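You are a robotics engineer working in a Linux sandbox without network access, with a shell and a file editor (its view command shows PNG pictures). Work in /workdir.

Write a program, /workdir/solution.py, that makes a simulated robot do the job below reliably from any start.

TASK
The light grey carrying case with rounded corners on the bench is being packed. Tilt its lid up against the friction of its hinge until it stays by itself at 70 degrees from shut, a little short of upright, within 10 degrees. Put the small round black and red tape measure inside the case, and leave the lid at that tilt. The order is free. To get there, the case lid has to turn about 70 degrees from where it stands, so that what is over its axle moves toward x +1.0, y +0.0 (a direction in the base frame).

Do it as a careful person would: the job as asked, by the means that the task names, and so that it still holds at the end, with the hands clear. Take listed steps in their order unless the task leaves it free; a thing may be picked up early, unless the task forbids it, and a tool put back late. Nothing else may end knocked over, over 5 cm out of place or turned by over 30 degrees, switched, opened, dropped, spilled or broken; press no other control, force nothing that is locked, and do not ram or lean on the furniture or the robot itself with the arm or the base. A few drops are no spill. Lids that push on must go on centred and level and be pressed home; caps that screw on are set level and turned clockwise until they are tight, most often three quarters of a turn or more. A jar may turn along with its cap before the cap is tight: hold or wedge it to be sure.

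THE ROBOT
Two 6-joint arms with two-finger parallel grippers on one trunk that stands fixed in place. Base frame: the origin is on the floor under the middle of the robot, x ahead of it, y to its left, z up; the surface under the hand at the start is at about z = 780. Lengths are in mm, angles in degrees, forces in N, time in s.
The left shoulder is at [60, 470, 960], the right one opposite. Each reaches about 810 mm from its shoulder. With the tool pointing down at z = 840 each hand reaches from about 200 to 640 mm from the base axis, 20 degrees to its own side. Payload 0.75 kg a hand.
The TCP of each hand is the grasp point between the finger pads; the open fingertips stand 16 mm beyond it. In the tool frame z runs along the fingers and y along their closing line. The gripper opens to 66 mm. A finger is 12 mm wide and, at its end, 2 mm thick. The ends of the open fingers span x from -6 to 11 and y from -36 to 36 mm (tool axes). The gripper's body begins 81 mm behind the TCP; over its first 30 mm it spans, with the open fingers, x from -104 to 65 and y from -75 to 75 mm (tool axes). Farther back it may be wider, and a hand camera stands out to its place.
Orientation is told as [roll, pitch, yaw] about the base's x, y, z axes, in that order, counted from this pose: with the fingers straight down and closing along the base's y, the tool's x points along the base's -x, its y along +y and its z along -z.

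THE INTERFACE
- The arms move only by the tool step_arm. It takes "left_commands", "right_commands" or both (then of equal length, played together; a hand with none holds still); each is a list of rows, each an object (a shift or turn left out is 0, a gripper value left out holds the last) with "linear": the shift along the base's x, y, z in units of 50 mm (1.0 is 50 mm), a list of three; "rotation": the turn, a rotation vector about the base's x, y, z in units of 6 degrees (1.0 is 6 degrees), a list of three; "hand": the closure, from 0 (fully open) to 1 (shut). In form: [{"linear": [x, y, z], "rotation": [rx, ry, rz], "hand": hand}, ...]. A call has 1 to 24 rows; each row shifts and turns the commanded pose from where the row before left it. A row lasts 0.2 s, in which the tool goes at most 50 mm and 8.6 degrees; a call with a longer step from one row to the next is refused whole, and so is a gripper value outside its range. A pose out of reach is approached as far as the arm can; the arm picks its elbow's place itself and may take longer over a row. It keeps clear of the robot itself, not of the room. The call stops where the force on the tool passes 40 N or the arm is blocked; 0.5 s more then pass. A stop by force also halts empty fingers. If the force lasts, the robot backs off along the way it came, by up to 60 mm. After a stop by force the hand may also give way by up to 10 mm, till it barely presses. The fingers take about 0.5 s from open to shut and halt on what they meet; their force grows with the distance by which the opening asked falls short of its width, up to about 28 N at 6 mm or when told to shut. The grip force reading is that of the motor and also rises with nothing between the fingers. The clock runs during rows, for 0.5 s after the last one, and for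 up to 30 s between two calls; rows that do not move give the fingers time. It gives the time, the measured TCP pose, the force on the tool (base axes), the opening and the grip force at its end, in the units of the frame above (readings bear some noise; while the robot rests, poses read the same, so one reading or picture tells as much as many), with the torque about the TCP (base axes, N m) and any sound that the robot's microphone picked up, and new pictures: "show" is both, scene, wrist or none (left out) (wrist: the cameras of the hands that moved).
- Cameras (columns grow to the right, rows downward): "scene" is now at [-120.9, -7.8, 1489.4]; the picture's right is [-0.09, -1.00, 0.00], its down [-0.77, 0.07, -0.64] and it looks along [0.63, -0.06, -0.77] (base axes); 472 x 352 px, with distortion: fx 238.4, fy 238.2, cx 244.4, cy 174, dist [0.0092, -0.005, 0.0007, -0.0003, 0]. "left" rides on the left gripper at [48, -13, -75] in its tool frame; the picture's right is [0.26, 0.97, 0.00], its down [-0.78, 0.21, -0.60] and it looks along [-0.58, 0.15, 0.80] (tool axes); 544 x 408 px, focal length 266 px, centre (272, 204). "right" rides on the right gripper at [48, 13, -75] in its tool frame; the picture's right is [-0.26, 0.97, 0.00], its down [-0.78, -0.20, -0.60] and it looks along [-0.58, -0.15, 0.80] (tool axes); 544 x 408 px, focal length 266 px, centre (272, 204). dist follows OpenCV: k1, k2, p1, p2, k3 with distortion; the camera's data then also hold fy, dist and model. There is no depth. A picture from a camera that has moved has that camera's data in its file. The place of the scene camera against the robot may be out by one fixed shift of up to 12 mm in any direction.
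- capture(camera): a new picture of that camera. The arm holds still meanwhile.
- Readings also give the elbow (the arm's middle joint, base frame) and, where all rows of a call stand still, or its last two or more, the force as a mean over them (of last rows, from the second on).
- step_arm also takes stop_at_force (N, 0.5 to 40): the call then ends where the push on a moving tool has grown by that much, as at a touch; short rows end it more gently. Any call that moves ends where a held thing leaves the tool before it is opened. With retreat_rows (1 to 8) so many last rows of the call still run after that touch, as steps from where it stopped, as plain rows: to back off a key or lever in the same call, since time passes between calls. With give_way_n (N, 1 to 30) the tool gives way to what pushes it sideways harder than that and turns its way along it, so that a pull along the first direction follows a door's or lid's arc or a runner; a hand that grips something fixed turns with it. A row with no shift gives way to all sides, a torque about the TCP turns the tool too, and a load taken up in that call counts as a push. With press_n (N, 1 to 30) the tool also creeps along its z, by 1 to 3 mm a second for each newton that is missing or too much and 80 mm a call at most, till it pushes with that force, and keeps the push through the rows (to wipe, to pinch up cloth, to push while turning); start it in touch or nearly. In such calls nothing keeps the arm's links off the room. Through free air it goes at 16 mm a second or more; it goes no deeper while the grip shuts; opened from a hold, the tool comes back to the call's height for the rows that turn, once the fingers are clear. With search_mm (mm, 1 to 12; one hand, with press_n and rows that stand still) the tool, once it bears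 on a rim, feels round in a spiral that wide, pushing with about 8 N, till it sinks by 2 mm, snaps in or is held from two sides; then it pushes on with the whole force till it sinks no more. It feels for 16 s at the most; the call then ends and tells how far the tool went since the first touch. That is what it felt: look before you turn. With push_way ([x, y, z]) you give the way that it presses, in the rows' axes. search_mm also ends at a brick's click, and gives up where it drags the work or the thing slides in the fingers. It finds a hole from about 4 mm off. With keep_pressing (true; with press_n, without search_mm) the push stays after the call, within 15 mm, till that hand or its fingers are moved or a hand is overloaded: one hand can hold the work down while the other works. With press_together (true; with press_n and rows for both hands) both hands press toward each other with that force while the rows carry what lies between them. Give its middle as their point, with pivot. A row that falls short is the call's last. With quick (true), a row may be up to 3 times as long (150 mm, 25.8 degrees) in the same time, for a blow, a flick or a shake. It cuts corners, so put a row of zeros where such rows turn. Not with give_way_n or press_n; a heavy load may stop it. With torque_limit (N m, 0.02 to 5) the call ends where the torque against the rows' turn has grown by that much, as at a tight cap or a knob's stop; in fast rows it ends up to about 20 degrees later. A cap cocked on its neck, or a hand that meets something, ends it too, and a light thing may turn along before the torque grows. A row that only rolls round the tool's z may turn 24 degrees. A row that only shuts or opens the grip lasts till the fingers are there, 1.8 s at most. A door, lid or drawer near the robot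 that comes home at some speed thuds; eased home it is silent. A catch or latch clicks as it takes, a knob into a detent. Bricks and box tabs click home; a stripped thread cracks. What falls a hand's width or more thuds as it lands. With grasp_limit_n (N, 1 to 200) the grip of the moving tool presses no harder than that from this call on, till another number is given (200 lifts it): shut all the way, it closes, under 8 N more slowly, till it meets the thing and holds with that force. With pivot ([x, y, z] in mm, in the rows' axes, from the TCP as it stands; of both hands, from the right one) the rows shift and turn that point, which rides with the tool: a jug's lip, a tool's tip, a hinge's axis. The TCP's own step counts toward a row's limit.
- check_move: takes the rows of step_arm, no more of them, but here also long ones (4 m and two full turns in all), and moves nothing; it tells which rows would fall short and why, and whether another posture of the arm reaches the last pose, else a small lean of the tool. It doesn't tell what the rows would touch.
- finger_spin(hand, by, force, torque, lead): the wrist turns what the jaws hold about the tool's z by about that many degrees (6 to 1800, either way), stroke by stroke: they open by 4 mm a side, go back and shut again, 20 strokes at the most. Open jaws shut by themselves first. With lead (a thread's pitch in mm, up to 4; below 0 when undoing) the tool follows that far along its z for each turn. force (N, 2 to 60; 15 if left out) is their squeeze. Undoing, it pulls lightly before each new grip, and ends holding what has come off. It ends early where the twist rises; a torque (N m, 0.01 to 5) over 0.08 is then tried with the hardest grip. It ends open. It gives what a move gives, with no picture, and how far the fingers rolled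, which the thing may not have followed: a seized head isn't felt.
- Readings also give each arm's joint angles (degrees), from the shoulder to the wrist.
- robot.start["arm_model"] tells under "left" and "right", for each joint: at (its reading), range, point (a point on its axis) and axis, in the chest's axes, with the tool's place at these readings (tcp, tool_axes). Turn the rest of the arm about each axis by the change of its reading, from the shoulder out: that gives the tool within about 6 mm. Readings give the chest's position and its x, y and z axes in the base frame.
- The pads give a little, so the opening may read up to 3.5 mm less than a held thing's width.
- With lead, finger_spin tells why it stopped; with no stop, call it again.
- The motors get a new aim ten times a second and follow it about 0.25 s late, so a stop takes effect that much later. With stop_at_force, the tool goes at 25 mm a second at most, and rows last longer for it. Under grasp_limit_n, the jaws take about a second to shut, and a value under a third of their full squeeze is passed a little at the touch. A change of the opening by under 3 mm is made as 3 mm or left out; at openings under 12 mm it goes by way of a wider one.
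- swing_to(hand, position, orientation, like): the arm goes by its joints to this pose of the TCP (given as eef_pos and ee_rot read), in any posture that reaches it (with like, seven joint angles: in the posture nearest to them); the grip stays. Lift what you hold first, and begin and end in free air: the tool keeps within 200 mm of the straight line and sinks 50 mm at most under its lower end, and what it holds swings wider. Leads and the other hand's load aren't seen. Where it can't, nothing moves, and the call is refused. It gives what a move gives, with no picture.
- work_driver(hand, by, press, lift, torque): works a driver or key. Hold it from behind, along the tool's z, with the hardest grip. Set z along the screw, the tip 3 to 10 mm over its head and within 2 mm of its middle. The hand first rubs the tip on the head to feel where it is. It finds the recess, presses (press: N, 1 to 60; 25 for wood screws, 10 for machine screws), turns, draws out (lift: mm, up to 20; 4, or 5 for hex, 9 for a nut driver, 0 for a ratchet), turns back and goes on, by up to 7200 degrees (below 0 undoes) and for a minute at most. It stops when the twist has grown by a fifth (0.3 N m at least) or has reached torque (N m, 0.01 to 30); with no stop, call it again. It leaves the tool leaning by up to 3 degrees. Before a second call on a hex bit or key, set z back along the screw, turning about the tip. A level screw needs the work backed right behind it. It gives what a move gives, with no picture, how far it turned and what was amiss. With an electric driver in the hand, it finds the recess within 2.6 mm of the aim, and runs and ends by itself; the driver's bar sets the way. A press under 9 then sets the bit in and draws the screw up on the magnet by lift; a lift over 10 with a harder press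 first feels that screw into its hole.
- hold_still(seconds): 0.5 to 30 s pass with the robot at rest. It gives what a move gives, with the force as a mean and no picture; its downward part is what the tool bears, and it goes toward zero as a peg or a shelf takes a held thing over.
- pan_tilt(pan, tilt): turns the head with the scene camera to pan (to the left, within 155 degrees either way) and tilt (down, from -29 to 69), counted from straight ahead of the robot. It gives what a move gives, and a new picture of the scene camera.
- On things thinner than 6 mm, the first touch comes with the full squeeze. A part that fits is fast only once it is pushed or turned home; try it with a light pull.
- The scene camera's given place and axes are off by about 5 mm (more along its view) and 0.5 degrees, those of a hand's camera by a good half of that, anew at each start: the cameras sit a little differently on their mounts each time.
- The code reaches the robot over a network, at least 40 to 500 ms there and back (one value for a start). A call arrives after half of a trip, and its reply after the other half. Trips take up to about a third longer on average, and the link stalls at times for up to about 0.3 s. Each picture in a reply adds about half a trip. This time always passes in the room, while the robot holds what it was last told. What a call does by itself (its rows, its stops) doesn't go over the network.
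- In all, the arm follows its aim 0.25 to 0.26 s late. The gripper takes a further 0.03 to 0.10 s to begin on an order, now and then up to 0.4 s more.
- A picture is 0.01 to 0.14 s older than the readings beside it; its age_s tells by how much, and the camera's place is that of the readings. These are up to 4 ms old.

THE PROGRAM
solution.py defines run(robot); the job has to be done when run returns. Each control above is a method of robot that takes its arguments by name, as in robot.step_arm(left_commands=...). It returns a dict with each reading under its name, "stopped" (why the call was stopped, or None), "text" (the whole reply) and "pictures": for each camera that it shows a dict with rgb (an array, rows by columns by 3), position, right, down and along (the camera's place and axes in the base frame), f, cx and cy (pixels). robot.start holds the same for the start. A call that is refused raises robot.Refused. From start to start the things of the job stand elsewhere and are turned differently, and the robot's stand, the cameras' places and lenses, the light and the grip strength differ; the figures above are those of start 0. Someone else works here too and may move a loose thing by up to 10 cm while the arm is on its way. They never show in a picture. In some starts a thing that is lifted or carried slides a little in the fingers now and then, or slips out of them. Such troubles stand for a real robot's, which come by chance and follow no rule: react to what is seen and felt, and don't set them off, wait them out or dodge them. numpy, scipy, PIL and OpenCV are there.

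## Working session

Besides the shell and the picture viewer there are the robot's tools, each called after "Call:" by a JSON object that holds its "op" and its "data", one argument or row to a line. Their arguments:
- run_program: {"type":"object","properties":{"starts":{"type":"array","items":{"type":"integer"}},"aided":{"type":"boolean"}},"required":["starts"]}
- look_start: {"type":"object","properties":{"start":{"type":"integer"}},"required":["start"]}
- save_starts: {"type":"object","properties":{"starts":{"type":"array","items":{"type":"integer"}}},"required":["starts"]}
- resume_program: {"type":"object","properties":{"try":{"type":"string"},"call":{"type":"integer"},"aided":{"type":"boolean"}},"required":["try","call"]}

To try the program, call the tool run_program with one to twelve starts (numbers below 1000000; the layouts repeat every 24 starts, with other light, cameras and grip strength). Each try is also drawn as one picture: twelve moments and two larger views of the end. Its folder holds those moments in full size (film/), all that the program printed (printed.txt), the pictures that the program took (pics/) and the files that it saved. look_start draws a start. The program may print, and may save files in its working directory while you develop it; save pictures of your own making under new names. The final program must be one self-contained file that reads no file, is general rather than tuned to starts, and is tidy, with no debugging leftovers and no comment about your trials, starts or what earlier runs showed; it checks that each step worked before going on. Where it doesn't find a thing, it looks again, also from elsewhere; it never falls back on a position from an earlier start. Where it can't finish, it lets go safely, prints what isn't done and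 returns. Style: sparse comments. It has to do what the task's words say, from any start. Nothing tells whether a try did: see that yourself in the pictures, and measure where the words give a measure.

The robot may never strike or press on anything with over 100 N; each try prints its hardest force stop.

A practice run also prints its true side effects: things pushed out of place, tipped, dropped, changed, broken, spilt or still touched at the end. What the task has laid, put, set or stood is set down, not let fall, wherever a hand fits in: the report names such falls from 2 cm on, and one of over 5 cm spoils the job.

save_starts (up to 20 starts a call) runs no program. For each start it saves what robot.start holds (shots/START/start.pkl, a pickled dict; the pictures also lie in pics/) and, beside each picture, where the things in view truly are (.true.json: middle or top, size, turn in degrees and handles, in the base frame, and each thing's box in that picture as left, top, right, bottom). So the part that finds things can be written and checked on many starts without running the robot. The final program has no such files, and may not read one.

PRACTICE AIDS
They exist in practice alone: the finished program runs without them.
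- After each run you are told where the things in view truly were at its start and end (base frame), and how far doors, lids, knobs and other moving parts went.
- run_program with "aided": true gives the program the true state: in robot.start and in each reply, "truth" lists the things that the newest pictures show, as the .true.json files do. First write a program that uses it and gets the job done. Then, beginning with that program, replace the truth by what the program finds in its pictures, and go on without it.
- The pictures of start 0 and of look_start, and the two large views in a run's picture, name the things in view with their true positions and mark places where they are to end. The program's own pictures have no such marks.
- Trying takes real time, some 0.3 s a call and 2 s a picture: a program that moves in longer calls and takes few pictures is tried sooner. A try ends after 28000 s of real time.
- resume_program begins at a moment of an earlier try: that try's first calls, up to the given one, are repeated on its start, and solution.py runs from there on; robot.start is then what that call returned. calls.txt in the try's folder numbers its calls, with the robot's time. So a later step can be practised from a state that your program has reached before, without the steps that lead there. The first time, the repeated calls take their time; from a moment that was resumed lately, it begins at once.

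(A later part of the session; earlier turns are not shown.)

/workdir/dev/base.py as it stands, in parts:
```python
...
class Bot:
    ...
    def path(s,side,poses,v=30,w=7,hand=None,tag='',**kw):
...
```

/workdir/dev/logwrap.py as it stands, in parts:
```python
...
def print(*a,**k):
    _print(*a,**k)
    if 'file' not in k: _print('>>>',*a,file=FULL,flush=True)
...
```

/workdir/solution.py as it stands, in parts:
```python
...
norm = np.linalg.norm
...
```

Call:
{"op": "run_program", "data": {
  "starts": [48,49,50,51,52,53,54,55,56,57,58,59]
}}

```text
start 48: the program ran to its end; ended at 163 s after 75 calls; force stops 0; side effects: none; picture: runs/032_start48/film.png
truly, at the start (base frame, mm): case lid middle [492.0, -90.0, 894.0], turned to -0.0 degrees (shut 0.0, open 105.0); tape measure middle [337.0, 144.0, 795.0], turned -155.0 degrees; regulator lead middle [370.0, 408.0, 782.0]; receiver module middle [370.0, 368.0, 784.0], turned 120.0 degrees; antistatic bag middle [431.0, 540.0, 786.0], turned 180.0 degrees; antistatic bag middle [460.0, 497.0, 788.0], turned 180.0 degrees; grey carrying case middle [483.0, -90.0, 824.0], turned 0.0 degrees; voltage regulator middle [447.0, 376.0, 784.0], turned 160.0 degrees; receiver lead middle [364.0, 302.0, 782.0]
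truly, at the end (base frame, mm): case lid middle [595.0, -89.0, 982.0], turned to 70.1 degrees (shut 0.0, open 105.0); tape measure middle [475.0, -13.0, 801.0], turned -180.0 degrees; grey carrying case top [498.0, -88.0, 786.0], turned -1.0 degrees; receiver module middle [370.0, 368.0, 784.0], turned 120.0 degrees; regulator lead middle [370.0, 408.0, 782.0]; receiver lead middle [364.0, 302.0, 782.0]; voltage regulator middle [447.0, 376.0, 784.0], turned 160.0 degrees; three-way socket wrench middle [439.0, 316.0, 788.0], turned 112.0 degrees; antistatic bag middle [460.0, 497.0, 788.0], turned 180.0 degrees; silver hex driver middle [462.0, 235.0, 790.0], turned -14.0 degrees; antistatic bag middle [431.0, 540.0, 786.0], turned 180.0 degrees; servo lead middle [473.0, 303.0, 782.0]; battery strap middle [338.0, 196.0, 781.0], its own corners [[381.0, 177.0, 781.0], [306.0, 229.0, 781.0], [296.0, 217.0, 779.0], [371.0, 165.0, 781.0]], 100% lying open
truly, parts that move: case lid turns from 0 (shut) to 105 (open) degrees: -0 at the start, -0 to 70.1 on the way, 70.1 at the end
Done: the tape measure is in the case and the lid stands at 71 degrees.

start 49: the program ran to its end; ended at 147 s after 73 calls; force stops 0; side effects: none; picture: runs/032_start49/film.png
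truly, at the start (base frame, mm): case lid middle [542.0, -40.0, 894.0], turned to -0.0 degrees (shut 0.0, open 105.0); tape measure middle [392.0, 182.0, 795.0], turned 168.0 degrees; battery strap middle [388.0, 246.0, 781.0], its own corners [[431.0, 227.0, 781.0], [356.0, 279.0, 781.0], [346.0, 267.0, 779.0], [421.0, 215.0, 781.0]], 100% lying open
truly, at the end (base frame, mm): case lid middle [647.0, -39.0, 982.0], turned to 71.7 degrees (shut 0.0, open 105.0); tape measure middle [518.0, 34.0, 801.0], turned -122.0 degrees; grey carrying case top [546.0, -38.0, 786.0], turned -1.0 degrees; receiver module middle [420.0, 418.0, 784.0], turned 120.0 degrees; receiver lead middle [414.0, 352.0, 782.0]; regulator lead middle [420.0, 458.0, 782.0]; battery strap middle [388.0, 246.0, 781.0], its own corners [[431.0, 227.0, 781.0], [356.0, 279.0, 781.0], [346.0, 267.0, 779.0], [421.0, 215.0, 781.0]], 100% lying open; silver hex driver middle [512.0, 285.0, 790.0], turned -14.0 degrees; three-way socket wrench middle [489.0, 366.0, 788.0], turned 112.0 degrees; voltage regulator middle [497.0, 426.0, 784.0], turned 160.0 degrees; antistatic bag middle [510.0, 547.0, 788.0], turned 180.0 degrees
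truly, parts that move: case lid turns from 0 (shut) to 105 (open) degrees: -0 at the start, -0 to 71.8 on the way, 71.7 at the end
Done: the tape measure is in the case and the lid stands at 72 degrees.

start 50: the program ran to its end; ended at 159 s after 74 calls; force stops 0; side effects: none; picture: runs/032_start50/film.png
truly, at the start (base frame, mm): case lid middle [492.0, -90.0, 894.0], turned to -0.0 degrees (shut 0.0, open 105.0); tape measure middle [394.0, 144.0, 796.0], turned 116.0 degrees; regulator lead middle [370.0, 407.0, 782.0]; receiver module middle [371.0, 368.0, 784.0], turned 120.0 degrees; antistatic bag middle [431.0, 540.0, 786.0], turned 180.0 degrees; antistatic bag middle [460.0, 497.0, 788.0], turned 180.0 degrees; voltage regulator middle [447.0, 376.0, 784.0], turned 160.0 degrees; grey carrying case middle [483.0, -90.0, 824.0], turned 0.0 degrees; receiver lead middle [365.0, 302.0, 782.0]
truly, at the end (base frame, mm): case lid middle [600.0, -89.0, 982.0], turned to 71.9 degrees (shut 0.0, open 105.0); tape measure middle [474.0, -24.0, 801.0], turned 47.0 degrees; grey carrying case top [498.0, -89.0, 786.0], turned 0.0 degrees; receiver module middle [371.0, 368.0, 784.0], turned 120.0 degrees; regulator lead middle [370.0, 407.0, 782.0]; receiver lead middle [365.0, 302.0, 782.0]; voltage regulator middle [447.0, 376.0, 784.0], turned 160.0 degrees; three-way socket wrench middle [439.0, 316.0, 788.0], turned 112.0 degrees; silver hex driver middle [462.0, 234.0, 790.0], turned -14.0 degrees; antistatic bag middle [460.0, 497.0, 788.0], turned 180.0 degrees; antistatic bag middle [431.0, 540.0, 786.0], turned 180.0 degrees; battery strap middle [337.0, 197.0, 781.0], its own corners [[381.0, 178.0, 781.0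], [305.0, 229.0, 781.0], [295.0, 218.0, 779.0], [370.0, 166.0, 781.0]], 100% lying open
truly, parts that move: case lid turns from 0 (shut) to 105 (open) degrees: -0 at the start, -0 to 72 on the way, 71.9 at the end
Done: the tape measure is in the case and the lid stands at 72 degrees.

start 51: the program ran to its end; ended at 150 s after 72 calls; force stops 0; side effects: none; picture: runs/032_start51/film.png
truly, at the start (base frame, mm): case lid middle [492.0, -90.0, 894.0], turned to -0.0 degrees (shut 0.0, open 105.0); tape measure middle [345.0, 135.0, 795.0], turned -148.0 degrees; regulator lead middle [370.0, 408.0, 782.0]; receiver module middle [370.0, 368.0, 784.0], turned 120.0 degrees; antistatic bag middle [431.0, 540.0, 786.0], turned 180.0 degrees; antistatic bag middle [460.0, 497.0, 788.0], turned 180.0 degrees; voltage regulator middle [447.0, 376.0, 784.0], turned 160.0 degrees; grey carrying case middle [483.0, -90.0, 824.0], turned 0.0 degrees; receiver lead middle [364.0, 302.0, 782.0]
truly, at the end (base frame, mm): case lid middle [600.0, -88.0, 982.0], turned to 70.0 degrees (shut 0.0, open 105.0); tape measure middle [479.0, -16.0, 801.0], turned 178.0 degrees; grey carrying case top [502.0, -86.0, 786.0], turned -1.0 degrees; receiver module middle [370.0, 368.0, 784.0], turned 120.0 degrees; regulator lead middle [370.0, 408.0, 782.0]; receiver lead middle [364.0, 302.0, 782.0]; voltage regulator middle [447.0, 376.0, 784.0], turned 160.0 degrees; three-way socket wrench middle [439.0, 316.0, 788.0], turned 112.0 degrees; antistatic bag middle [460.0, 497.0, 788.0], turned 180.0 degrees; silver hex driver middle [462.0, 235.0, 790.0], turned -14.0 degrees; antistatic bag middle [431.0, 540.0, 786.0], turned 180.0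 degrees; servo lead middle [473.0, 303.0, 782.0]; battery strap middle [338.0, 196.0, 781.0], its own corners [[381.0, 177.0, 781.0], [306.0, 229.0, 781.0], [296.0, 217.0, 779.0], [371.0, 165.0, 781.0]], 100% lying open
truly, parts that move: case lid turns from 0 (shut) to 105 (open) degrees: -0 at the start, -0 to 70.1 on the way, 70 at the end
Done: the tape measure is in the case and the lid stands at 71 degrees.

start 52: the program ran to its end; ended at 160 s after 76 calls; force stops 0; side effects: none; picture: runs/032_start52/film.png
truly, at the start (base frame, mm): case lid middle [492.0, -40.0, 894.0], turned to -0.0 degrees (shut 0.0, open 105.0); tape measure middle [359.0, 186.0, 796.0], turned 129.0 degrees; battery strap middle [338.0, 246.0, 781.0], its own corners [[381.0, 227.0, 781.0], [307.0, 279.0, 781.0], [296.0, 267.0, 779.0], [371.0, 215.0, 780.0]], 100% lying open; grey carrying case middle [483.0, -40.0, 824.0], turned 0.0 degrees
truly, at the end (base frame, mm): case lid middle [598.0, -38.0, 982.0], turned to 70.2 degrees (shut 0.0, open 105.0); tape measure middle [472.0, 33.0, 801.0], turned -138.0 degrees; grey carrying case top [500.0, -35.0, 786.0], turned -2.0 degrees; receiver module middle [371.0, 418.0, 784.0], turned 120.0 degrees; receiver lead middle [365.0, 352.0, 782.0]; regulator lead middle [370.0, 457.0, 782.0]; three-way socket wrench middle [439.0, 366.0, 788.0], turned 112.0 degrees; silver hex driver middle [462.0, 284.0, 790.0], turned -14.0 degrees; voltage regulator middle [447.0, 426.0, 784.0], turned 160.0 degrees; battery strap middle [338.0, 246.0, 781.0], its own corners [[381.0, 227.0, 781.0], [307.0, 279.0, 781.0], [296.0, 267.0, 779.0], [371.0, 215.0, 781.0]], 100% lying open; antistatic bag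 middle [460.0, 547.0, 788.0], turned 180.0 degrees; antistatic bag middle [431.0, 590.0, 786.0], turned 180.0 degrees
truly, parts that move: case lid turns from 0 (shut) to 105 (open) degrees: -0 at the start, -0 to 70.3 on the way, 70.2 at the end
Done: the tape measure is in the case and the lid stands at 70 degrees.

start 53: the program ran to its end; ended at 205 s after 102 calls; force stops 0; side effects: none; picture: runs/032_start53/film.png
truly, at the start (base frame, mm): case lid middle [492.0, -90.0, 894.0], turned to -0.0 degrees (shut 0.0, open 105.0); tape measure middle [382.0, 128.0, 795.0], turned 111.0 degrees; regulator lead middle [370.0, 407.0, 782.0]; receiver module middle [371.0, 368.0, 784.0], turned 120.0 degrees; antistatic bag middle [431.0, 540.0, 786.0], turned 180.0 degrees; antistatic bag middle [460.0, 497.0, 788.0], turned 180.0 degrees; grey carrying case middle [483.0, -90.0, 824.0], turned 0.0 degrees; voltage regulator middle [447.0, 376.0, 784.0], turned 160.0 degrees; receiver lead middle [365.0, 302.0, 782.0]
truly, at the end (base frame, mm): case lid middle [596.0, -89.0, 982.0], turned to 70.0 degrees (shut 0.0, open 105.0); tape measure middle [476.0, -22.0, 801.0], turned 48.0 degrees; grey carrying case top [499.0, -87.0, 786.0], turned -1.0 degrees; receiver module middle [371.0, 368.0, 784.0], turned 120.0 degrees; regulator lead middle [370.0, 407.0, 782.0]; receiver lead middle [365.0, 302.0, 782.0]; voltage regulator middle [447.0, 376.0, 784.0], turned 160.0 degrees; three-way socket wrench middle [439.0, 316.0, 788.0], turned 112.0 degrees; antistatic bag middle [460.0, 497.0, 788.0], turned 180.0 degrees; silver hex driver middle [462.0, 234.0, 790.0], turned -14.0 degrees; antistatic bag middle [431.0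, 540.0, 786.0], turned 180.0 degrees; servo lead middle [473.0, 303.0, 782.0]; battery strap middle [338.0, 196.0, 781.0], its own corners [[381.0, 177.0, 781.0], [306.0, 229.0, 781.0], [296.0, 217.0, 779.0], [371.0, 165.0, 781.0]], 100% lying open
truly, parts that move: case lid turns from 0 (shut) to 105 (open) degrees: -0 at the start, -0 to 70 on the way, 70 at the end
Trouble: the left arm: stopped in row 5 (left hand): the held thing left the tool; the commanded pose is now the measured one
Done: the tape measure is in the case and the lid stands at 70 degrees.

start 54: the program ran to its end; ended at 151 s after 77 calls; force stops 0; side effects: none; picture: runs/032_start54/film.png
truly, at the start (base frame, mm): case lid middle [492.0, -90.0, 894.0], turned to -0.0 degrees (shut 0.0, open 105.0); tape measure middle [421.0, 126.0, 796.0], turned -76.0 degrees; regulator lead middle [370.0, 407.0, 782.0]; receiver module middle [371.0, 368.0, 784.0], turned 120.0 degrees; antistatic bag middle [431.0, 540.0, 786.0], turned 180.0 degrees; antistatic bag middle [460.0, 497.0, 788.0], turned 180.0 degrees; grey carrying case middle [483.0, -90.0, 824.0], turned 0.0 degrees; voltage regulator middle [447.0, 376.0, 784.0], turned 160.0 degrees; receiver lead middle [365.0, 302.0, 782.0]
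truly, at the end (base frame, mm): case lid middle [599.0, -89.0, 982.0], turned to 71.4 degrees (shut 0.0, open 105.0); tape measure middle [475.0, -20.0, 801.0], turned -124.0 degrees; grey carrying case top [499.0, -88.0, 786.0], turned -1.0 degrees; receiver module middle [371.0, 368.0, 784.0], turned 120.0 degrees; regulator lead middle [370.0, 407.0, 782.0]; receiver lead middle [365.0, 302.0, 782.0]; voltage regulator middle [447.0, 376.0, 784.0], turned 160.0 degrees; three-way socket wrench middle [439.0, 316.0, 788.0], turned 112.0 degrees; antistatic bag middle [460.0, 497.0, 788.0], turned 180.0 degrees; silver hex driver middle [462.0, 234.0, 790.0], turned -14.0 degrees; antistatic bag middle [431.0, 540.0, 786.0], turned 180.0 degrees; battery strap middle [338.0, 196.0, 781.0], its own corners [[381.0, 177.0, 781.0], [306.0, 229.0, 781.0], [296.0, 217.0, 779.0], [371.0, 165.0, 781.0]], 100% lying open
truly, parts that move: case lid turns from 0 (shut) to 105 (open) degrees: -0 at the start, -0 to 71.4 on the way, 71.4 at the end
Done: the tape measure is in the case and the lid stands at 71 degrees.

start 55: the program ran to its end; ended at 162 s after 77 calls; force stops 0; side effects: none; picture: runs/032_start55/film.png
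truly, at the start (base frame, mm): case lid middle [492.0, -40.0, 894.0], turned to -0.0 degrees (shut 0.0, open 105.0); tape measure middle [398.0, 186.0, 795.0], turned -126.0 degrees; battery strap middle [338.0, 246.0, 781.0], its own corners [[381.0, 227.0, 781.0], [306.0, 279.0, 781.0], [296.0, 267.0, 779.0], [371.0, 215.0, 781.0]], 100% lying open
truly, at the end (base frame, mm): case lid middle [597.0, -39.0, 982.0], turned to 71.4 degrees (shut 0.0, open 105.0); tape measure middle [466.0, 25.0, 801.0], turned -77.0 degrees; grey carrying case top [497.0, -38.0, 786.0], turned -1.0 degrees; receiver module middle [370.0, 418.0, 784.0], turned 120.0 degrees; receiver lead middle [364.0, 352.0, 782.0]; regulator lead middle [370.0, 458.0, 782.0]; three-way socket wrench middle [439.0, 366.0, 788.0], turned 112.0 degrees; silver hex driver middle [462.0, 285.0, 790.0], turned -14.0 degrees; voltage regulator middle [447.0, 426.0, 784.0], turned 160.0 degrees; battery strap middle [338.0, 246.0, 781.0], its own corners [[381.0, 227.0, 781.0], [306.0, 279.0, 781.0], [296.0, 267.0, 779.0], [371.0, 215.0, 781.0]], 100% lying open; servo lead middle [473.0, 353.0, 782.0]; antistatic bag middle [460.0, 547.0, 788.0], turned 180.0 degrees; antistatic bag middle [431.0, 590.0, 786.0], turned 180.0 degrees
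truly, parts that move: case lid turns from 0 (shut) to 105 (open) degrees: -0 at the start, -0 to 71.4 on the way, 71.4 at the end
Done: the tape measure is in the case and the lid stands at 72 degrees.

start 56: the program ran to its end; ended at 167 s after 77 calls; force stops 0; side effects: none; picture: runs/032_start56/film.png
truly, at the start (base frame, mm): case lid middle [492.0, -90.0, 894.0], turned to -0.0 degrees (shut 0.0, open 105.0); tape measure middle [375.0, 141.0, 796.0], turned 115.0 degrees; regulator lead middle [370.0, 407.0, 782.0]; receiver module middle [371.0, 368.0, 784.0], turned 120.0 degrees; antistatic bag middle [431.0, 540.0, 786.0], turned 180.0 degrees; antistatic bag middle [460.0, 497.0, 788.0], turned 180.0 degrees; grey carrying case middle [483.0, -90.0, 824.0], turned 0.0 degrees; voltage regulator middle [447.0, 376.0, 784.0], turned 160.0 degrees; receiver lead middle [365.0, 302.0, 782.0]
truly, at the end (base frame, mm): case lid middle [597.0, -89.0, 981.0], turned to 68.7 degrees (shut 0.0, open 105.0); tape measure middle [483.0, -15.0, 801.0], turned 53.0 degrees; grey carrying case top [502.0, -87.0, 786.0], turned -1.0 degrees; receiver module middle [371.0, 368.0, 784.0], turned 120.0 degrees; regulator lead middle [370.0, 407.0, 782.0]; receiver lead middle [365.0, 302.0, 782.0]; voltage regulator middle [447.0, 376.0, 784.0], turned 160.0 degrees; three-way socket wrench middle [439.0, 316.0, 788.0], turned 112.0 degrees; antistatic bag middle [460.0, 497.0, 788.0], turned 180.0 degrees; silver hex driver middle [462.0, 234.0, 790.0], turned -14.0 degrees; antistatic bag middle [431.0, 540.0, 786.0], turned 180.0 degrees; battery strap middle [338.0, 196.0, 781.0], its own corners [[381.0, 177.0, 781.0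], [307.0, 228.0, 781.0], [296.0, 217.0, 779.0], [371.0, 165.0, 781.0]], 100% lying open
truly, parts that move: case lid turns from 0 (shut) to 105 (open) degrees: -0 at the start, -0 to 68.8 on the way, 68.7 at the end
Done: the tape measure is in the case and the lid stands at 69 degrees.

start 57: the program ran to its end; ended at 168 s after 75 calls; force stops 0; side effects: none; picture: runs/032_start57/film.png
truly, at the start (base frame, mm): case lid middle [492.0, -90.0, 894.0], turned to -0.0 degrees (shut 0.0, open 105.0); tape measure middle [366.0, 154.0, 796.0], turned 175.0 degrees; regulator lead middle [370.0, 408.0, 782.0]; receiver module middle [370.0, 368.0, 784.0], turned 120.0 degrees; antistatic bag middle [431.0, 540.0, 786.0], turned 180.0 degrees; antistatic bag middle [460.0, 497.0, 788.0], turned 180.0 degrees; voltage regulator middle [447.0, 376.0, 784.0], turned 160.0 degrees; receiver lead middle [364.0, 302.0, 782.0]; grey carrying case middle [483.0, -90.0, 824.0], turned 0.0 degrees
truly, at the end (base frame, mm): case lid middle [598.0, -89.0, 982.0], turned to 70.7 degrees (shut 0.0, open 105.0); tape measure middle [476.0, -23.0, 801.0], turned 161.0 degrees; grey carrying case top [499.0, -88.0, 786.0], turned 0.0 degrees; receiver module middle [370.0, 368.0, 784.0], turned 120.0 degrees; regulator lead middle [370.0, 408.0, 782.0]; receiver lead middle [364.0, 302.0, 782.0]; voltage regulator middle [447.0, 376.0, 784.0], turned 160.0 degrees; three-way socket wrench middle [439.0, 316.0, 788.0], turned 112.0 degrees; antistatic bag middle [460.0, 497.0, 788.0], turned 180.0 degrees; silver hex driver middle [462.0, 235.0, 790.0], turned -14.0 degrees; antistatic bag middle [431.0, 540.0, 786.0], turned 180.0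 degrees; battery strap middle [338.0, 196.0, 781.0], its own corners [[381.0, 177.0, 781.0], [306.0, 229.0, 781.0], [296.0, 217.0, 779.0], [371.0, 165.0, 781.0]], 100% lying open
truly, parts that move: case lid turns from 0 (shut) to 105 (open) degrees: -0 at the start, -0 to 70.8 on the way, 70.7 at the end
Done: the tape measure is in the case and the lid stands at 71 degrees.

start 58: the program ran to its end; ended at 180 s after 75 calls; force stops 0; side effects: none; picture: runs/032_start58/film.png
truly, at the start (base frame, mm): case lid middle [492.0, -90.0, 894.0], turned to -0.0 degrees (shut 0.0, open 105.0); tape measure middle [365.0, 139.0, 796.0], turned 13.0 degrees; regulator lead middle [370.0, 408.0, 782.0]; receiver module middle [370.0, 368.0, 784.0], turned 120.0 degrees; antistatic bag middle [431.0, 540.0, 786.0], turned 180.0 degrees; antistatic bag middle [460.0, 497.0, 788.0], turned 180.0 degrees; voltage regulator middle [447.0, 376.0, 784.0], turned 160.0 degrees; receiver lead middle [364.0, 302.0, 782.0]; grey carrying case middle [483.0, -90.0, 824.0], turned 0.0 degrees
truly, at the end (base frame, mm): case lid middle [595.0, -89.0, 982.0], turned to 69.9 degrees (shut 0.0, open 105.0); tape measure middle [478.0, -15.0, 801.0], turned -21.0 degrees; grey carrying case top [498.0, -87.0, 786.0], turned -1.0 degrees; receiver module middle [370.0, 368.0, 784.0], turned 120.0 degrees; regulator lead middle [370.0, 408.0, 782.0]; receiver lead middle [364.0, 302.0, 782.0]; voltage regulator middle [447.0, 376.0, 784.0], turned 160.0 degrees; three-way socket wrench middle [439.0, 316.0, 788.0], turned 112.0 degrees; antistatic bag middle [460.0, 497.0, 788.0], turned 180.0 degrees; silver hex driver middle [462.0, 235.0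, 790.0], turned -14.0 degrees; antistatic bag middle [431.0, 540.0, 786.0], turned 180.0 degrees; servo lead middle [473.0, 303.0, 782.0]; battery strap middle [338.0, 196.0, 781.0], its own corners [[381.0, 178.0, 782.0], [306.0, 229.0, 781.0], [296.0, 217.0, 779.0], [371.0, 166.0, 781.0]], 100% lying open
truly, parts that move: case lid turns from 0 (shut) to 105 (open) degrees: -0 at the start, -0 to 69.9 on the way, 69.9 at the end
Done: the tape measure is in the case and the lid stands at 70 degrees.

start 59: the program ran to its end; ended at 173 s after 75 calls; force stops 0; side effects: none; picture: runs/032_start59/film.png
truly, at the start (base frame, mm): case lid middle [542.0, -40.0, 894.0], turned to -0.0 degrees (shut 0.0, open 105.0); tape measure middle [436.0, 166.0, 795.0], turned -92.0 degrees; regulator lead middle [420.0, 457.0, 782.0]; receiver module middle [421.0, 418.0, 784.0], turned 120.0 degrees; receiver lead middle [415.0, 352.0, 782.0]; voltage regulator middle [497.0, 426.0, 784.0], turned 160.0 degrees
truly, at the end (base frame, mm): case lid middle [643.0, -39.0, 981.0], turned to 68.5 degrees (shut 0.0, open 105.0); tape measure middle [517.0, 35.0, 801.0], turned -66.0 degrees; grey carrying case top [549.0, -36.0, 786.0], turned -2.0 degrees; receiver module middle [421.0, 418.0, 784.0], turned 120.0 degrees; receiver lead middle [415.0, 352.0, 782.0]; regulator lead middle [420.0, 457.0, 782.0]; battery strap middle [388.0, 246.0, 781.0], its own corners [[431.0, 227.0, 781.0], [356.0, 279.0, 781.0], [346.0, 267.0, 779.0], [421.0, 215.0, 781.0]], 100% lying open; silver hex driver middle [512.0, 284.0, 790.0], turned -14.0 degrees; three-way socket wrench middle [489.0, 366.0, 788.0], turned 112.0 degrees; voltage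 regulator middle [497.0, 426.0, 784.0], turned 160.0 degrees; antistatic bag middle [510.0, 546.0, 788.0], turned 180.0 degrees
truly, parts that move: case lid turns from 0 (shut) to 105 (open) degrees: -0 at the start, -0 to 68.6 on the way, 68.5 at the end
Done: the tape measure is in the case and the lid stands at 68 degrees.
```

View /workdir/runs/032_start53/film.png

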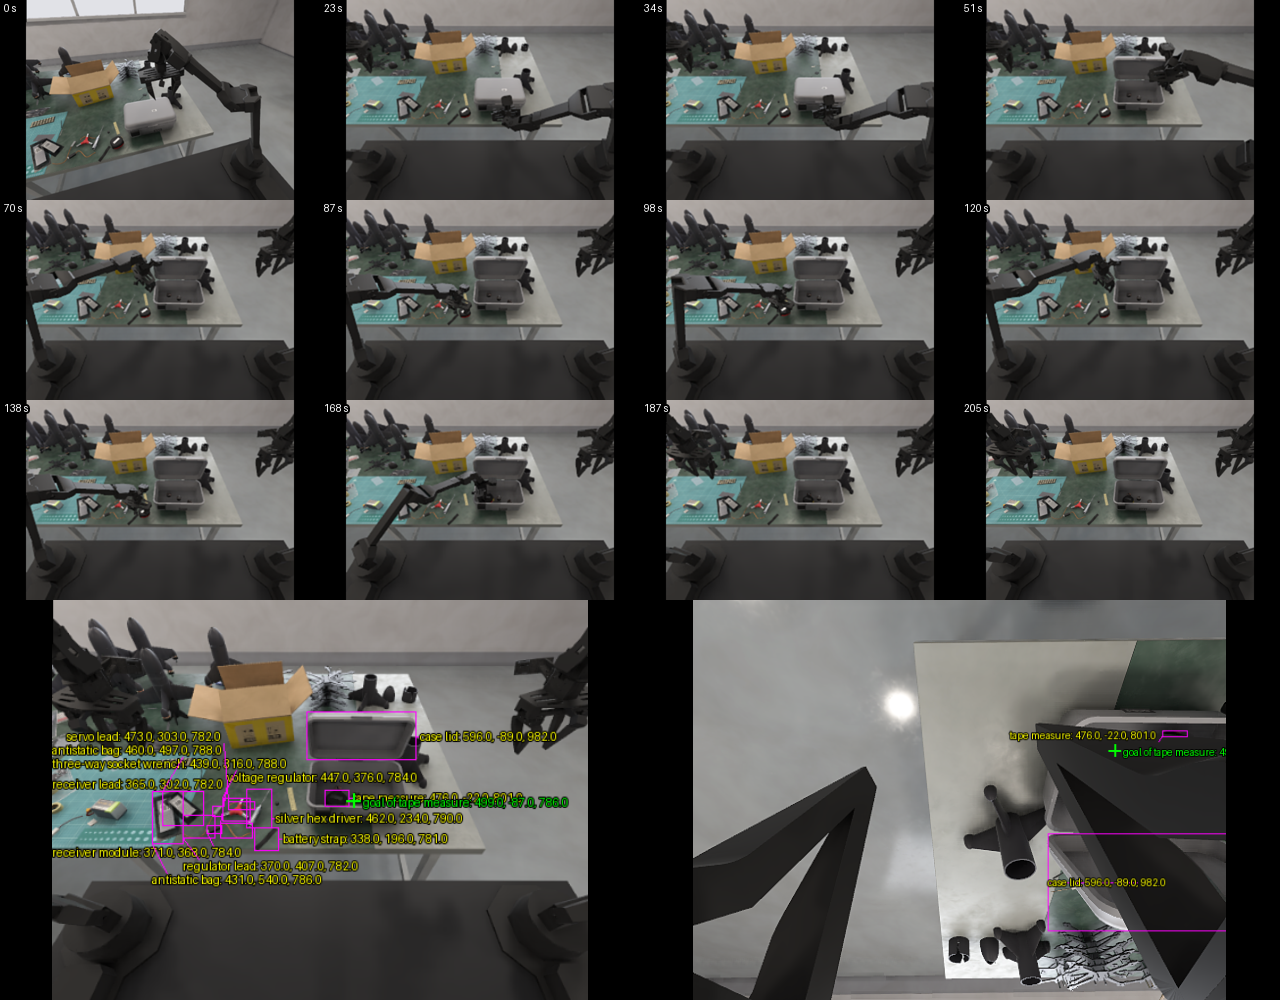

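Call:
{"op": "run_program", "data": {
  "starts": [60,61,62,63,64,65,66,67,68,69,70,71]
}}

```text
start 60: the program ran to its end; ended at 153 s after 75 calls; force stops 0; side effects: none; picture: runs/033_start60/film.png
truly, at the start (base frame, mm): case lid middle [492.0, -90.0, 894.0], turned to -0.0 degrees (shut 0.0, open 105.0); tape measure middle [367.0, 156.0, 796.0], turned 2.0 degrees; regulator lead middle [370.0, 407.0, 782.0]; receiver module middle [371.0, 368.0, 784.0], turned 120.0 degrees; antistatic bag middle [431.0, 540.0, 786.0], turned 180.0 degrees; antistatic bag middle [460.0, 497.0, 788.0], turned 180.0 degrees; voltage regulator middle [447.0, 376.0, 784.0], turned 160.0 degrees; grey carrying case middle [483.0, -90.0, 824.0], turned 0.0 degrees; receiver lead middle [365.0, 302.0, 782.0]
truly, at the end (base frame, mm): case lid middle [599.0, -89.0, 982.0], turned to 71.5 degrees (shut 0.0, open 105.0); tape measure middle [476.0, -16.0, 801.0], turned -19.0 degrees; grey carrying case top [499.0, -88.0, 786.0], turned -1.0 degrees; receiver module middle [371.0, 368.0, 784.0], turned 120.0 degrees; regulator lead middle [370.0, 407.0, 782.0]; receiver lead middle [365.0, 302.0, 782.0]; voltage regulator middle [447.0, 376.0, 784.0], turned 160.0 degrees; three-way socket wrench middle [439.0, 316.0, 788.0], turned 112.0 degrees; silver hex driver middle [462.0, 234.0, 790.0], turned -14.0 degrees; antistatic bag middle [460.0, 497.0, 788.0], turned 180.0 degrees; antistatic bag middle [431.0, 540.0, 786.0], turned 180.0 degrees; battery strap middle [338.0, 196.0, 781.0], its own corners [[381.0, 177.0, 782.0], [307.0, 229.0, 781.0], [296.0, 217.0, 779.0], [371.0, 165.0, 781.0]], 100% lying open
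truly, parts that move: case lid turns from 0 (shut) to 105 (open) degrees: -0 at the start, -0 to 71.5 on the way, 71.5 at the end
Done: the tape measure is in the case and the lid stands at 72 degrees.

start 61: the program ran to its end; ended at 161 s after 73 calls; force stops 0; side effects: none; picture: runs/033_start61/film.png
truly, at the start (base frame, mm): case lid middle [492.0, -40.0, 894.0], turned to -0.0 degrees (shut 0.0, open 105.0); tape measure middle [389.0, 169.0, 795.0], turned -12.0 degrees; battery strap middle [338.0, 246.0, 781.0], its own corners [[381.0, 227.0, 781.0], [306.0, 279.0, 781.0], [296.0, 267.0, 779.0], [371.0, 215.0, 781.0]], 100% lying open
truly, at the end (base frame, mm): case lid middle [597.0, -39.0, 982.0], turned to 71.7 degrees (shut 0.0, open 105.0); tape measure middle [463.0, 25.0, 801.0], turned 63.0 degrees; grey carrying case top [496.0, -38.0, 786.0], turned -1.0 degrees; receiver module middle [370.0, 418.0, 784.0], turned 120.0 degrees; receiver lead middle [364.0, 352.0, 782.0]; regulator lead middle [370.0, 458.0, 782.0]; three-way socket wrench middle [439.0, 366.0, 788.0], turned 112.0 degrees; silver hex driver middle [462.0, 285.0, 790.0], turned -14.0 degrees; voltage regulator middle [447.0, 426.0, 784.0], turned 160.0 degrees; battery strap middle [338.0, 246.0, 781.0], its own corners [[381.0, 227.0, 781.0], [306.0, 279.0, 781.0], [296.0, 267.0, 779.0], [371.0, 215.0, 781.0]], 100% lying open; servo lead middle [473.0, 353.0, 782.0]; antistatic bag middle [460.0, 547.0, 788.0], turned 180.0 degrees; antistatic bag middle [431.0, 590.0, 786.0], turned 180.0 degrees; rubber bung middle [479.0, 232.0, 784.0], turned -180.0 degrees
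truly, parts that move: case lid turns from 0 (shut) to 105 (open) degrees: -0 at the start, -0 to 71.7 on the way, 71.7 at the end
Done: the tape measure is in the case and the lid stands at 72 degrees.

start 62: the program ran to its end; ended at 187 s after 76 calls; force stops 0; side effects: none; picture: runs/033_start62/film.png
truly, at the start (base frame, mm): case lid middle [492.0, -40.0, 894.0], turned to -0.0 degrees (shut 0.0, open 105.0); tape measure middle [354.0, 175.0, 795.0], turned -63.0 degrees; battery strap middle [338.0, 246.0, 781.0], its own corners [[381.0, 227.0, 781.0], [306.0, 279.0, 781.0], [296.0, 267.0, 779.0], [371.0, 215.0, 781.0]], 100% lying open; grey carrying case middle [483.0, -40.0, 824.0], turned 0.0 degrees
truly, at the end (base frame, mm): case lid middle [597.0, -38.0, 982.0], turned to 70.4 degrees (shut 0.0, open 105.0); tape measure middle [464.0, 31.0, 801.0], turned -46.0 degrees; grey carrying case top [498.0, -36.0, 786.0], turned -1.0 degrees; receiver module middle [370.0, 418.0, 784.0], turned 120.0 degrees; receiver lead middle [364.0, 352.0, 782.0]; regulator lead middle [370.0, 458.0, 782.0]; three-way socket wrench middle [439.0, 366.0, 788.0], turned 112.0 degrees; silver hex driver middle [462.0, 285.0, 790.0], turned -14.0 degrees; battery strap middle [338.0, 246.0, 781.0], its own corners [[381.0, 227.0, 781.0], [306.0, 279.0, 781.0], [296.0, 267.0, 779.0], [371.0, 215.0, 781.0]], 100% lying open; antistatic bag middle [460.0, 547.0, 788.0], turned 180.0 degrees; antistatic bag middle [431.0, 590.0, 786.0], turned 180.0 degrees; rubber bung middle [479.0, 232.0, 784.0], turned -180.0 degrees
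truly, parts that move: case lid turns from 0 (shut) to 105 (open) degrees: -0 at the start, -0 to 70.5 on the way, 70.4 at the end
Done: the tape measure is in the case and the lid stands at 71 degrees.

start 63: the program ran to its end; ended at 165 s after 72 calls; force stops 0; side effects: none; picture: runs/033_start63/film.png
truly, at the start (base frame, mm): case lid middle [492.0, -90.0, 894.0], turned to -0.0 degrees (shut 0.0, open 105.0); tape measure middle [386.0, 143.0, 796.0], turned 28.0 degrees; regulator lead middle [370.0, 407.0, 782.0]; receiver module middle [371.0, 368.0, 784.0], turned 120.0 degrees; antistatic bag middle [431.0, 540.0, 786.0], turned 180.0 degrees; antistatic bag middle [460.0, 497.0, 788.0], turned 180.0 degrees; voltage regulator middle [447.0, 376.0, 784.0], turned 160.0 degrees; grey carrying case middle [483.0, -90.0, 824.0], turned 0.0 degrees; receiver lead middle [365.0, 302.0, 782.0]
truly, at the end (base frame, mm): case lid middle [598.0, -88.0, 982.0], turned to 69.9 degrees (shut 0.0, open 105.0); tape measure middle [478.0, -18.0, 801.0], turned -2.0 degrees; grey carrying case top [501.0, -86.0, 786.0], turned -1.0 degrees; receiver module middle [371.0, 368.0, 784.0], turned 120.0 degrees; regulator lead middle [370.0, 407.0, 782.0]; receiver lead middle [365.0, 302.0, 782.0]; three-way socket wrench middle [439.0, 316.0, 788.0], turned 112.0 degrees; antistatic bag middle [460.0, 497.0, 788.0], turned 180.0 degrees; antistatic bag middle [431.0, 540.0, 786.0], turned 180.0 degrees; silver hex driver middle [462.0, 234.0, 790.0], turned -14.0 degrees; battery strap middle [338.0, 196.0, 781.0], its own corners [[381.0, 177.0, 781.0], [306.0, 229.0, 781.0], [296.0, 217.0, 779.0], [371.0, 165.0, 781.0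]], 100% lying open
truly, parts that move: case lid turns from 0 (shut) to 105 (open) degrees: -0 at the start, -0 to 70 on the way, 69.9 at the end
Done: the tape measure is in the case and the lid stands at 70 degrees.

start 64: the program ran to its end; ended at 191 s after 73 calls; force stops 0; side effects: none; picture: runs/033_start64/film.png
truly, at the start (base frame, mm): case lid middle [492.0, -90.0, 894.0], turned to -0.0 degrees (shut 0.0, open 105.0); tape measure middle [357.0, 126.0, 795.0], turned 158.0 degrees; regulator lead middle [370.0, 408.0, 782.0]; receiver module middle [370.0, 368.0, 784.0], turned 120.0 degrees; antistatic bag middle [431.0, 540.0, 786.0], turned 180.0 degrees; antistatic bag middle [460.0, 497.0, 788.0], turned 180.0 degrees; voltage regulator middle [447.0, 376.0, 784.0], turned 160.0 degrees; grey carrying case middle [483.0, -90.0, 824.0], turned 0.0 degrees; receiver lead middle [364.0, 302.0, 782.0]
truly, at the end (base frame, mm): case lid middle [598.0, -88.0, 982.0], turned to 70.3 degrees (shut 0.0, open 105.0); tape measure middle [479.0, -13.0, 801.0], turned 158.0 degrees; grey carrying case top [500.0, -86.0, 786.0], turned -1.0 degrees; receiver module middle [370.0, 368.0, 784.0], turned 120.0 degrees; regulator lead middle [370.0, 408.0, 782.0]; receiver lead middle [364.0, 302.0, 782.0]; voltage regulator middle [447.0, 376.0, 784.0], turned 160.0 degrees; three-way socket wrench middle [439.0, 316.0, 788.0], turned 112.0 degrees; silver hex driver middle [462.0, 235.0, 790.0], turned -14.0 degrees; antistatic bag middle [460.0, 497.0, 788.0], turned 180.0 degrees; battery strap middle [338.0, 196.0, 781.0], its own corners [[381.0, 177.0, 781.0], [306.0, 229.0, 781.0], [296.0, 217.0, 779.0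], [371.0, 165.0, 781.0]], 100% lying open; antistatic bag middle [431.0, 540.0, 786.0], turned 180.0 degrees
truly, parts that move: case lid turns from 0 (shut) to 105 (open) degrees: -0 at the start, -0 to 70.3 on the way, 70.3 at the end
Done: the tape measure is in the case and the lid stands at 70 degrees.

start 65: the program ran to its end; ended at 170 s after 78 calls; force stops 0; side effects: none; picture: runs/033_start65/film.png
truly, at the start (base frame, mm): case lid middle [492.0, -40.0, 894.0], turned to -0.0 degrees (shut 0.0, open 105.0); tape measure middle [364.0, 172.0, 795.0], turned 154.0 degrees; regulator lead middle [370.0, 458.0, 782.0]; receiver module middle [370.0, 418.0, 784.0], turned 120.0 degrees; receiver lead middle [364.0, 352.0, 782.0]; voltage regulator middle [447.0, 426.0, 784.0], turned 160.0 degrees; antistatic bag middle [460.0, 547.0, 788.0], turned 180.0 degrees; three-way socket wrench middle [439.0, 366.0, 788.0], turned 112.0 degrees; antistatic bag middle [431.0, 590.0, 786.0], turned 180.0 degrees; silver hex driver middle [462.0, 285.0, 790.0], turned -14.0 degrees
truly, at the end (base frame, mm): case lid middle [598.0, -38.0, 981.0], turned to 69.3 degrees (shut 0.0, open 105.0); tape measure middle [472.0, 26.0, 801.0], turned -120.0 degrees; grey carrying case top [501.0, -36.0, 786.0], turned -1.0 degrees; receiver module middle [370.0, 418.0, 784.0], turned 120.0 degrees; receiver lead middle [364.0, 352.0, 782.0]; regulator lead middle [370.0, 458.0, 782.0]; three-way socket wrench middle [439.0, 366.0, 788.0], turned 112.0 degrees; silver hex driver middle [462.0, 285.0, 790.0], turned -14.0 degrees; voltage regulator middle [447.0, 426.0, 784.0], turned 160.0 degrees; battery strap middle [338.0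, 246.0, 781.0], its own corners [[381.0, 227.0, 781.0], [306.0, 279.0, 781.0], [296.0, 267.0, 779.0], [371.0, 215.0, 781.0]], 100% lying open; servo lead middle [473.0, 353.0, 782.0]; antistatic bag middle [460.0, 547.0, 788.0], turned 180.0 degrees; antistatic bag middle [431.0, 590.0, 786.0], turned 180.0 degrees
truly, parts that move: case lid turns from 0 (shut) to 105 (open) degrees: -0 at the start, -0 to 69.3 on the way, 69.3 at the end
Done: the tape measure is in the case and the lid stands at 69 degrees.

start 66: the program ran to its end; ended at 164 s after 76 calls; force stops 0; side effects: none; picture: runs/033_start66/film.png
truly, at the start (base frame, mm): case lid middle [492.0, -90.0, 894.0], turned to -0.0 degrees (shut 0.0, open 105.0); tape measure middle [420.0, 126.0, 796.0], turned -85.0 degrees; regulator lead middle [370.0, 408.0, 782.0]; receiver module middle [370.0, 368.0, 784.0], turned 120.0 degrees; antistatic bag middle [431.0, 540.0, 786.0], turned 180.0 degrees; antistatic bag middle [460.0, 497.0, 788.0], turned 180.0 degrees; voltage regulator middle [447.0, 376.0, 784.0], turned 160.0 degrees; grey carrying case middle [483.0, -90.0, 824.0], turned 0.0 degrees; receiver lead middle [364.0, 302.0, 782.0]
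truly, at the end (base frame, mm): case lid middle [599.0, -88.0, 982.0], turned to 71.0 degrees (shut 0.0, open 105.0); tape measure middle [480.0, -15.0, 801.0], turned -139.0 degrees; grey carrying case top [499.0, -87.0, 786.0], turned -1.0 degrees; receiver module middle [370.0, 368.0, 784.0], turned 120.0 degrees; regulator lead middle [370.0, 408.0, 782.0]; receiver lead middle [364.0, 302.0, 782.0]; voltage regulator middle [447.0, 376.0, 784.0], turned 160.0 degrees; three-way socket wrench middle [439.0, 316.0, 788.0], turned 112.0 degrees; antistatic bag middle [460.0, 497.0, 788.0], turned 180.0 degrees; silver hex driver middle [462.0, 235.0, 790.0], turned -14.0 degrees; antistatic bag middle [431.0, 540.0, 786.0], turned 180.0 degrees; battery strap middle [338.0, 196.0, 781.0], its own corners [[381.0, 177.0, 781.0], [306.0, 229.0, 781.0], [296.0, 217.0, 779.0], [371.0, 165.0, 781.0]], 100% lying open
truly, parts that move: case lid turns from 0 (shut) to 105 (open) degrees: -0 at the start, -0 to 71 on the way, 71 at the end
Done: the tape measure is in the case and the lid stands at 72 degrees.

start 67: the program ran to its end; ended at 224 s after 106 calls; force stops 0; side effects: none; picture: runs/033_start67/film.png
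truly, at the start (base frame, mm): case lid middle [492.0, -40.0, 894.0], turned to -0.0 degrees (shut 0.0, open 105.0); tape measure middle [343.0, 191.0, 795.0], turned -44.0 degrees; battery strap middle [338.0, 246.0, 781.0], its own corners [[381.0, 227.0, 781.0], [306.0, 279.0, 781.0], [296.0, 267.0, 779.0], [371.0, 215.0, 781.0]], 100% lying open
truly, at the end (base frame, mm): case lid middle [598.0, -39.0, 982.0], turned to 71.6 degrees (shut 0.0, open 105.0); tape measure middle [465.0, 27.0, 801.0], turned 39.0 degrees; grey carrying case top [497.0, -37.0, 786.0], turned -1.0 degrees; receiver module middle [370.0, 418.0, 784.0], turned 120.0 degrees; receiver lead middle [364.0, 352.0, 782.0]; regulator lead middle [370.0, 458.0, 782.0]; three-way socket wrench middle [439.0, 366.0, 788.0], turned 112.0 degrees; silver hex driver middle [462.0, 285.0, 790.0], turned -14.0 degrees; voltage regulator middle [447.0, 426.0, 784.0], turned 160.0 degrees; battery strap middle [338.0, 247.0, 781.0], its own corners [[381.0, 227.0, 781.0], [307.0, 280.0, 781.0], [296.0, 268.0, 779.0], [370.0, 216.0, 781.0]], 100% lying open; antistatic bag middle [460.0, 547.0, 788.0], turned 180.0 degrees; antistatic bag middle [431.0, 590.0, 786.0], turned 180.0 degrees; rubber bung middle [479.0, 232.0, 784.0], turned -180.0 degrees
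truly, parts that move: case lid turns from 0 (shut) to 105 (open) degrees: -0 at the start, -0 to 71.6 on the way, 71.6 at the end
Trouble: the left arm: stopped in row 7 (left hand): the held thing left the tool; the commanded pose is now the measured one
Done: the tape measure is in the case and the lid stands at 72 degrees.

start 68: the program ran to its end; ended at 173 s after 72 calls; force stops 0; side effects: none; picture: runs/033_start68/film.png
truly, at the start (base frame, mm): case lid middle [492.0, -40.0, 894.0], turned to -0.0 degrees (shut 0.0, open 105.0); tape measure middle [343.0, 195.0, 795.0], turned 17.0 degrees; battery strap middle [339.0, 247.0, 781.0], its own corners [[383.0, 229.0, 782.0], [306.0, 278.0, 781.0], [296.0, 266.0, 779.0], [373.0, 217.0, 781.0]], 100% lying open
truly, at the end (base frame, mm): case lid middle [601.0, -39.0, 982.0], turned to 72.4 degrees (shut 0.0, open 105.0); tape measure middle [467.0, 27.0, 801.0], turned 72.0 degrees; grey carrying case top [498.0, -38.0, 786.0], turned 0.0 degrees; receiver module middle [370.0, 418.0, 784.0], turned 120.0 degrees; receiver lead middle [364.0, 352.0, 782.0]; regulator lead middle [370.0, 458.0, 782.0]; three-way socket wrench middle [439.0, 366.0, 788.0], turned 112.0 degrees; silver hex driver middle [462.0, 285.0, 790.0], turned -14.0 degrees; voltage regulator middle [447.0, 426.0, 784.0], turned 160.0 degrees; battery strap middle [339.0, 247.0, 781.0], its own corners [[383.0, 229.0, 782.0], [306.0, 278.0, 781.0], [296.0, 266.0, 779.0], [373.0, 217.0, 781.0]], 100% lying open; antistatic bag middle [460.0, 547.0, 788.0], turned 180.0 degrees; antistatic bag middle [431.0, 590.0, 786.0], turned 180.0 degrees; rubber bung middle [479.0, 232.0, 784.0], turned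 -180.0 degrees
truly, parts that move: case lid turns from 0 (shut) to 105 (open) degrees: -0 at the start, -0 to 72.5 on the way, 72.4 at the end
Done: the tape measure is in the case and the lid stands at 72 degrees.

start 69: the program ran to its end; ended at 163 s after 79 calls; force stops 0; side effects: none; picture: runs/033_start69/film.png
truly, at the start (base frame, mm): case lid middle [492.0, -40.0, 894.0], turned to -0.0 degrees (shut 0.0, open 105.0); tape measure middle [412.0, 174.0, 795.0], turned 40.0 degrees; battery strap middle [338.0, 246.0, 781.0], its own corners [[381.0, 227.0, 781.0], [306.0, 279.0, 781.0], [296.0, 267.0, 779.0], [371.0, 215.0, 781.0]], 100% lying open
truly, at the end (base frame, mm): case lid middle [601.0, -39.0, 982.0], turned to 72.5 degrees (shut 0.0, open 105.0); tape measure middle [465.0, 29.0, 801.0], turned 88.0 degrees; grey carrying case top [498.0, -37.0, 786.0], turned -1.0 degrees; receiver module middle [371.0, 418.0, 784.0], turned 120.0 degrees; receiver lead middle [365.0, 352.0, 782.0]; regulator lead middle [370.0, 457.0, 782.0]; three-way socket wrench middle [439.0, 366.0, 788.0], turned 112.0 degrees; silver hex driver middle [462.0, 284.0, 790.0], turned -14.0 degrees; voltage regulator middle [447.0, 426.0, 784.0], turned 160.0 degrees; battery strap middle [338.0, 246.0, 781.0], its own corners [[381.0, 227.0, 781.0], [306.0, 279.0, 781.0], [296.0, 267.0, 779.0], [371.0, 215.0, 781.0]], 100% lying open; servo lead middle [474.0, 353.0, 782.0]; antistatic bag middle [460.0, 547.0, 788.0], turned 180.0 degrees; antistatic bag middle [431.0, 590.0, 786.0], turned 180.0 degrees
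truly, parts that move: case lid turns from 0 (shut) to 105 (open) degrees: -0 at the start, -0 to 72.5 on the way, 72.5 at the end
Done: the tape measure is in the case and the lid stands at 74 degrees.

start 70: the program ran to its end; ended at 165 s after 73 calls; force stops 0; side effects: none; picture: runs/033_start70/film.png
truly, at the start (base frame, mm): case lid middle [492.0, -90.0, 894.0], turned to -0.0 degrees (shut 0.0, open 105.0); tape measure middle [342.0, 137.0, 795.0], turned 35.0 degrees; regulator lead middle [370.0, 407.0, 782.0]; receiver module middle [371.0, 368.0, 784.0], turned 120.0 degrees; antistatic bag middle [431.0, 540.0, 786.0], turned 180.0 degrees; antistatic bag middle [460.0, 497.0, 788.0], turned 180.0 degrees; voltage regulator middle [447.0, 376.0, 784.0], turned 160.0 degrees; receiver lead middle [365.0, 302.0, 782.0]; grey carrying case middle [483.0, -90.0, 824.0], turned 0.0 degrees
truly, at the end (base frame, mm): case lid middle [595.0, -89.0, 981.0], turned to 69.2 degrees (shut 0.0, open 105.0); tape measure middle [478.0, -17.0, 801.0], turned 8.0 degrees; grey carrying case top [499.0, -87.0, 786.0], turned -1.0 degrees; receiver module middle [371.0, 368.0, 784.0], turned 120.0 degrees; regulator lead middle [370.0, 407.0, 782.0]; receiver lead middle [365.0, 302.0, 782.0]; voltage regulator middle [447.0, 376.0, 784.0], turned 160.0 degrees; three-way socket wrench middle [439.0, 316.0, 788.0], turned 112.0 degrees; silver hex driver middle [462.0, 234.0, 790.0], turned -14.0 degrees; antistatic bag middle [460.0, 497.0, 788.0], turned 180.0 degrees; antistatic bag middle [431.0, 540.0, 786.0], turned 180.0 degrees; battery strap middle [338.0, 196.0, 781.0], its own corners [[381.0, 177.0, 781.0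], [306.0, 229.0, 781.0], [296.0, 217.0, 779.0], [371.0, 165.0, 781.0]], 100% lying open
truly, parts that move: case lid turns from 0 (shut) to 105 (open) degrees: -0 at the start, -0 to 69.2 on the way, 69.2 at the end
Done: the tape measure is in the case and the lid stands at 70 degrees.

start 71: the program ran to its end; ended at 169 s after 74 calls; force stops 0; side effects: none; picture: runs/033_start71/film.png
truly, at the start (base frame, mm): case lid middle [492.0, -40.0, 894.0], turned to -0.0 degrees (shut 0.0, open 105.0); tape measure middle [356.0, 176.0, 795.0], turned -73.0 degrees; regulator lead middle [370.0, 458.0, 782.0]; receiver module middle [370.0, 418.0, 784.0], turned 120.0 degrees; receiver lead middle [364.0, 352.0, 782.0]; voltage regulator middle [447.0, 426.0, 784.0], turned 160.0 degrees; antistatic bag middle [460.0, 547.0, 788.0], turned 180.0 degrees; antistatic bag middle [431.0, 590.0, 786.0], turned 180.0 degrees; three-way socket wrench middle [439.0, 366.0, 788.0], turned 112.0 degrees; silver hex driver middle [462.0, 285.0, 790.0], turned -14.0 degrees; servo lead middle [473.0, 353.0, 782.0]; battery strap middle [338.0, 246.0, 781.0], its own corners [[381.0, 227.0, 781.0], [306.0, 279.0, 781.0], [296.0, 267.0, 779.0], [371.0, 215.0, 781.0]], 100% lying open
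truly, at the end (base frame, mm): case lid middle [598.0, -39.0, 982.0], turned to 70.8 degrees (shut 0.0, open 105.0); tape measure middle [468.0, 26.0, 801.0], turned -65.0 degrees; grey carrying case top [499.0, -37.0, 786.0], turned -1.0 degrees; receiver module middle [370.0, 418.0, 784.0], turned 120.0 degrees; regulator lead middle [370.0, 458.0, 782.0]; three-way socket wrench middle [439.0, 366.0, 788.0], turned 112.0 degrees; voltage regulator middle [447.0, 426.0, 784.0], turned 160.0 degrees; silver hex driver middle [462.0, 285.0, 790.0], turned -14.0 degrees; battery strap middle [338.0, 246.0, 781.0], its own corners [[381.0, 227.0, 781.0], [306.0, 279.0, 781.0], [296.0, 267.0, 779.0], [371.0, 215.0, 781.0]], 100% lying open; antistatic bag middle [460.0, 547.0, 788.0], turned 180.0 degrees; antistatic bag middle [431.0, 590.0, 786.0], turned 180.0 degrees; rubber bung middle [479.0, 232.0, 784.0], turned -180.0 degrees
truly, parts that move: case lid turns from 0 (shut) to 105 (open) degrees: -0 at the start, -0 to 70.8 on the way, 70.8 at the end
Done: the tape measure is in the case and the lid stands at 72 degrees.
```

```bash
cd /workdir && cp solution.py dev/final_v5.py && cp -r src dev/src_v5 && python3 - <<'E'
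import pickle,glob,os
import numpy as np
n=0
for run in sorted(glob.glob('runs/0*')):
    if not os.path.exists(run+'/log.pkl'): continue
    try: L=pickle.load(open(run+'/log.pkl','rb'))
    except Exception as e: continue
    n+=1
    last={};ev=[]
    for i,(c,r) in enumerate(L):
        if not isinstance(r,dict): continue
        names=[t['name'] for t in r.get('truth') or [] if 'centre' in t]
        for t in r.get('truth') or []:
            if 'centre' not in t or t['name'] in('case lid','brushless motor','antistatic bag') or names.count(t['name'])>1: continue
            p=np.array(t['centre'])
            if t['name'] in last:
                q,j=last[t['name']]
                if np.linalg.norm(p-q)>15 and abs(p[2]-q[2])<3 and p[2]<830 and (t['name']!='tape measure' or p[2]<798): ev.append((t['name'],j,i,q.tolist(),p.tolist()))
            last[t['name']]=(p,i)
    if ev: print(run,ev[:3])
print(n)
E
```

```text
runs/006_start0 [('tape measure', 35, 36, [338.0, 143.0, 795.0], [354.0, 112.0, 795.0])]
71
```

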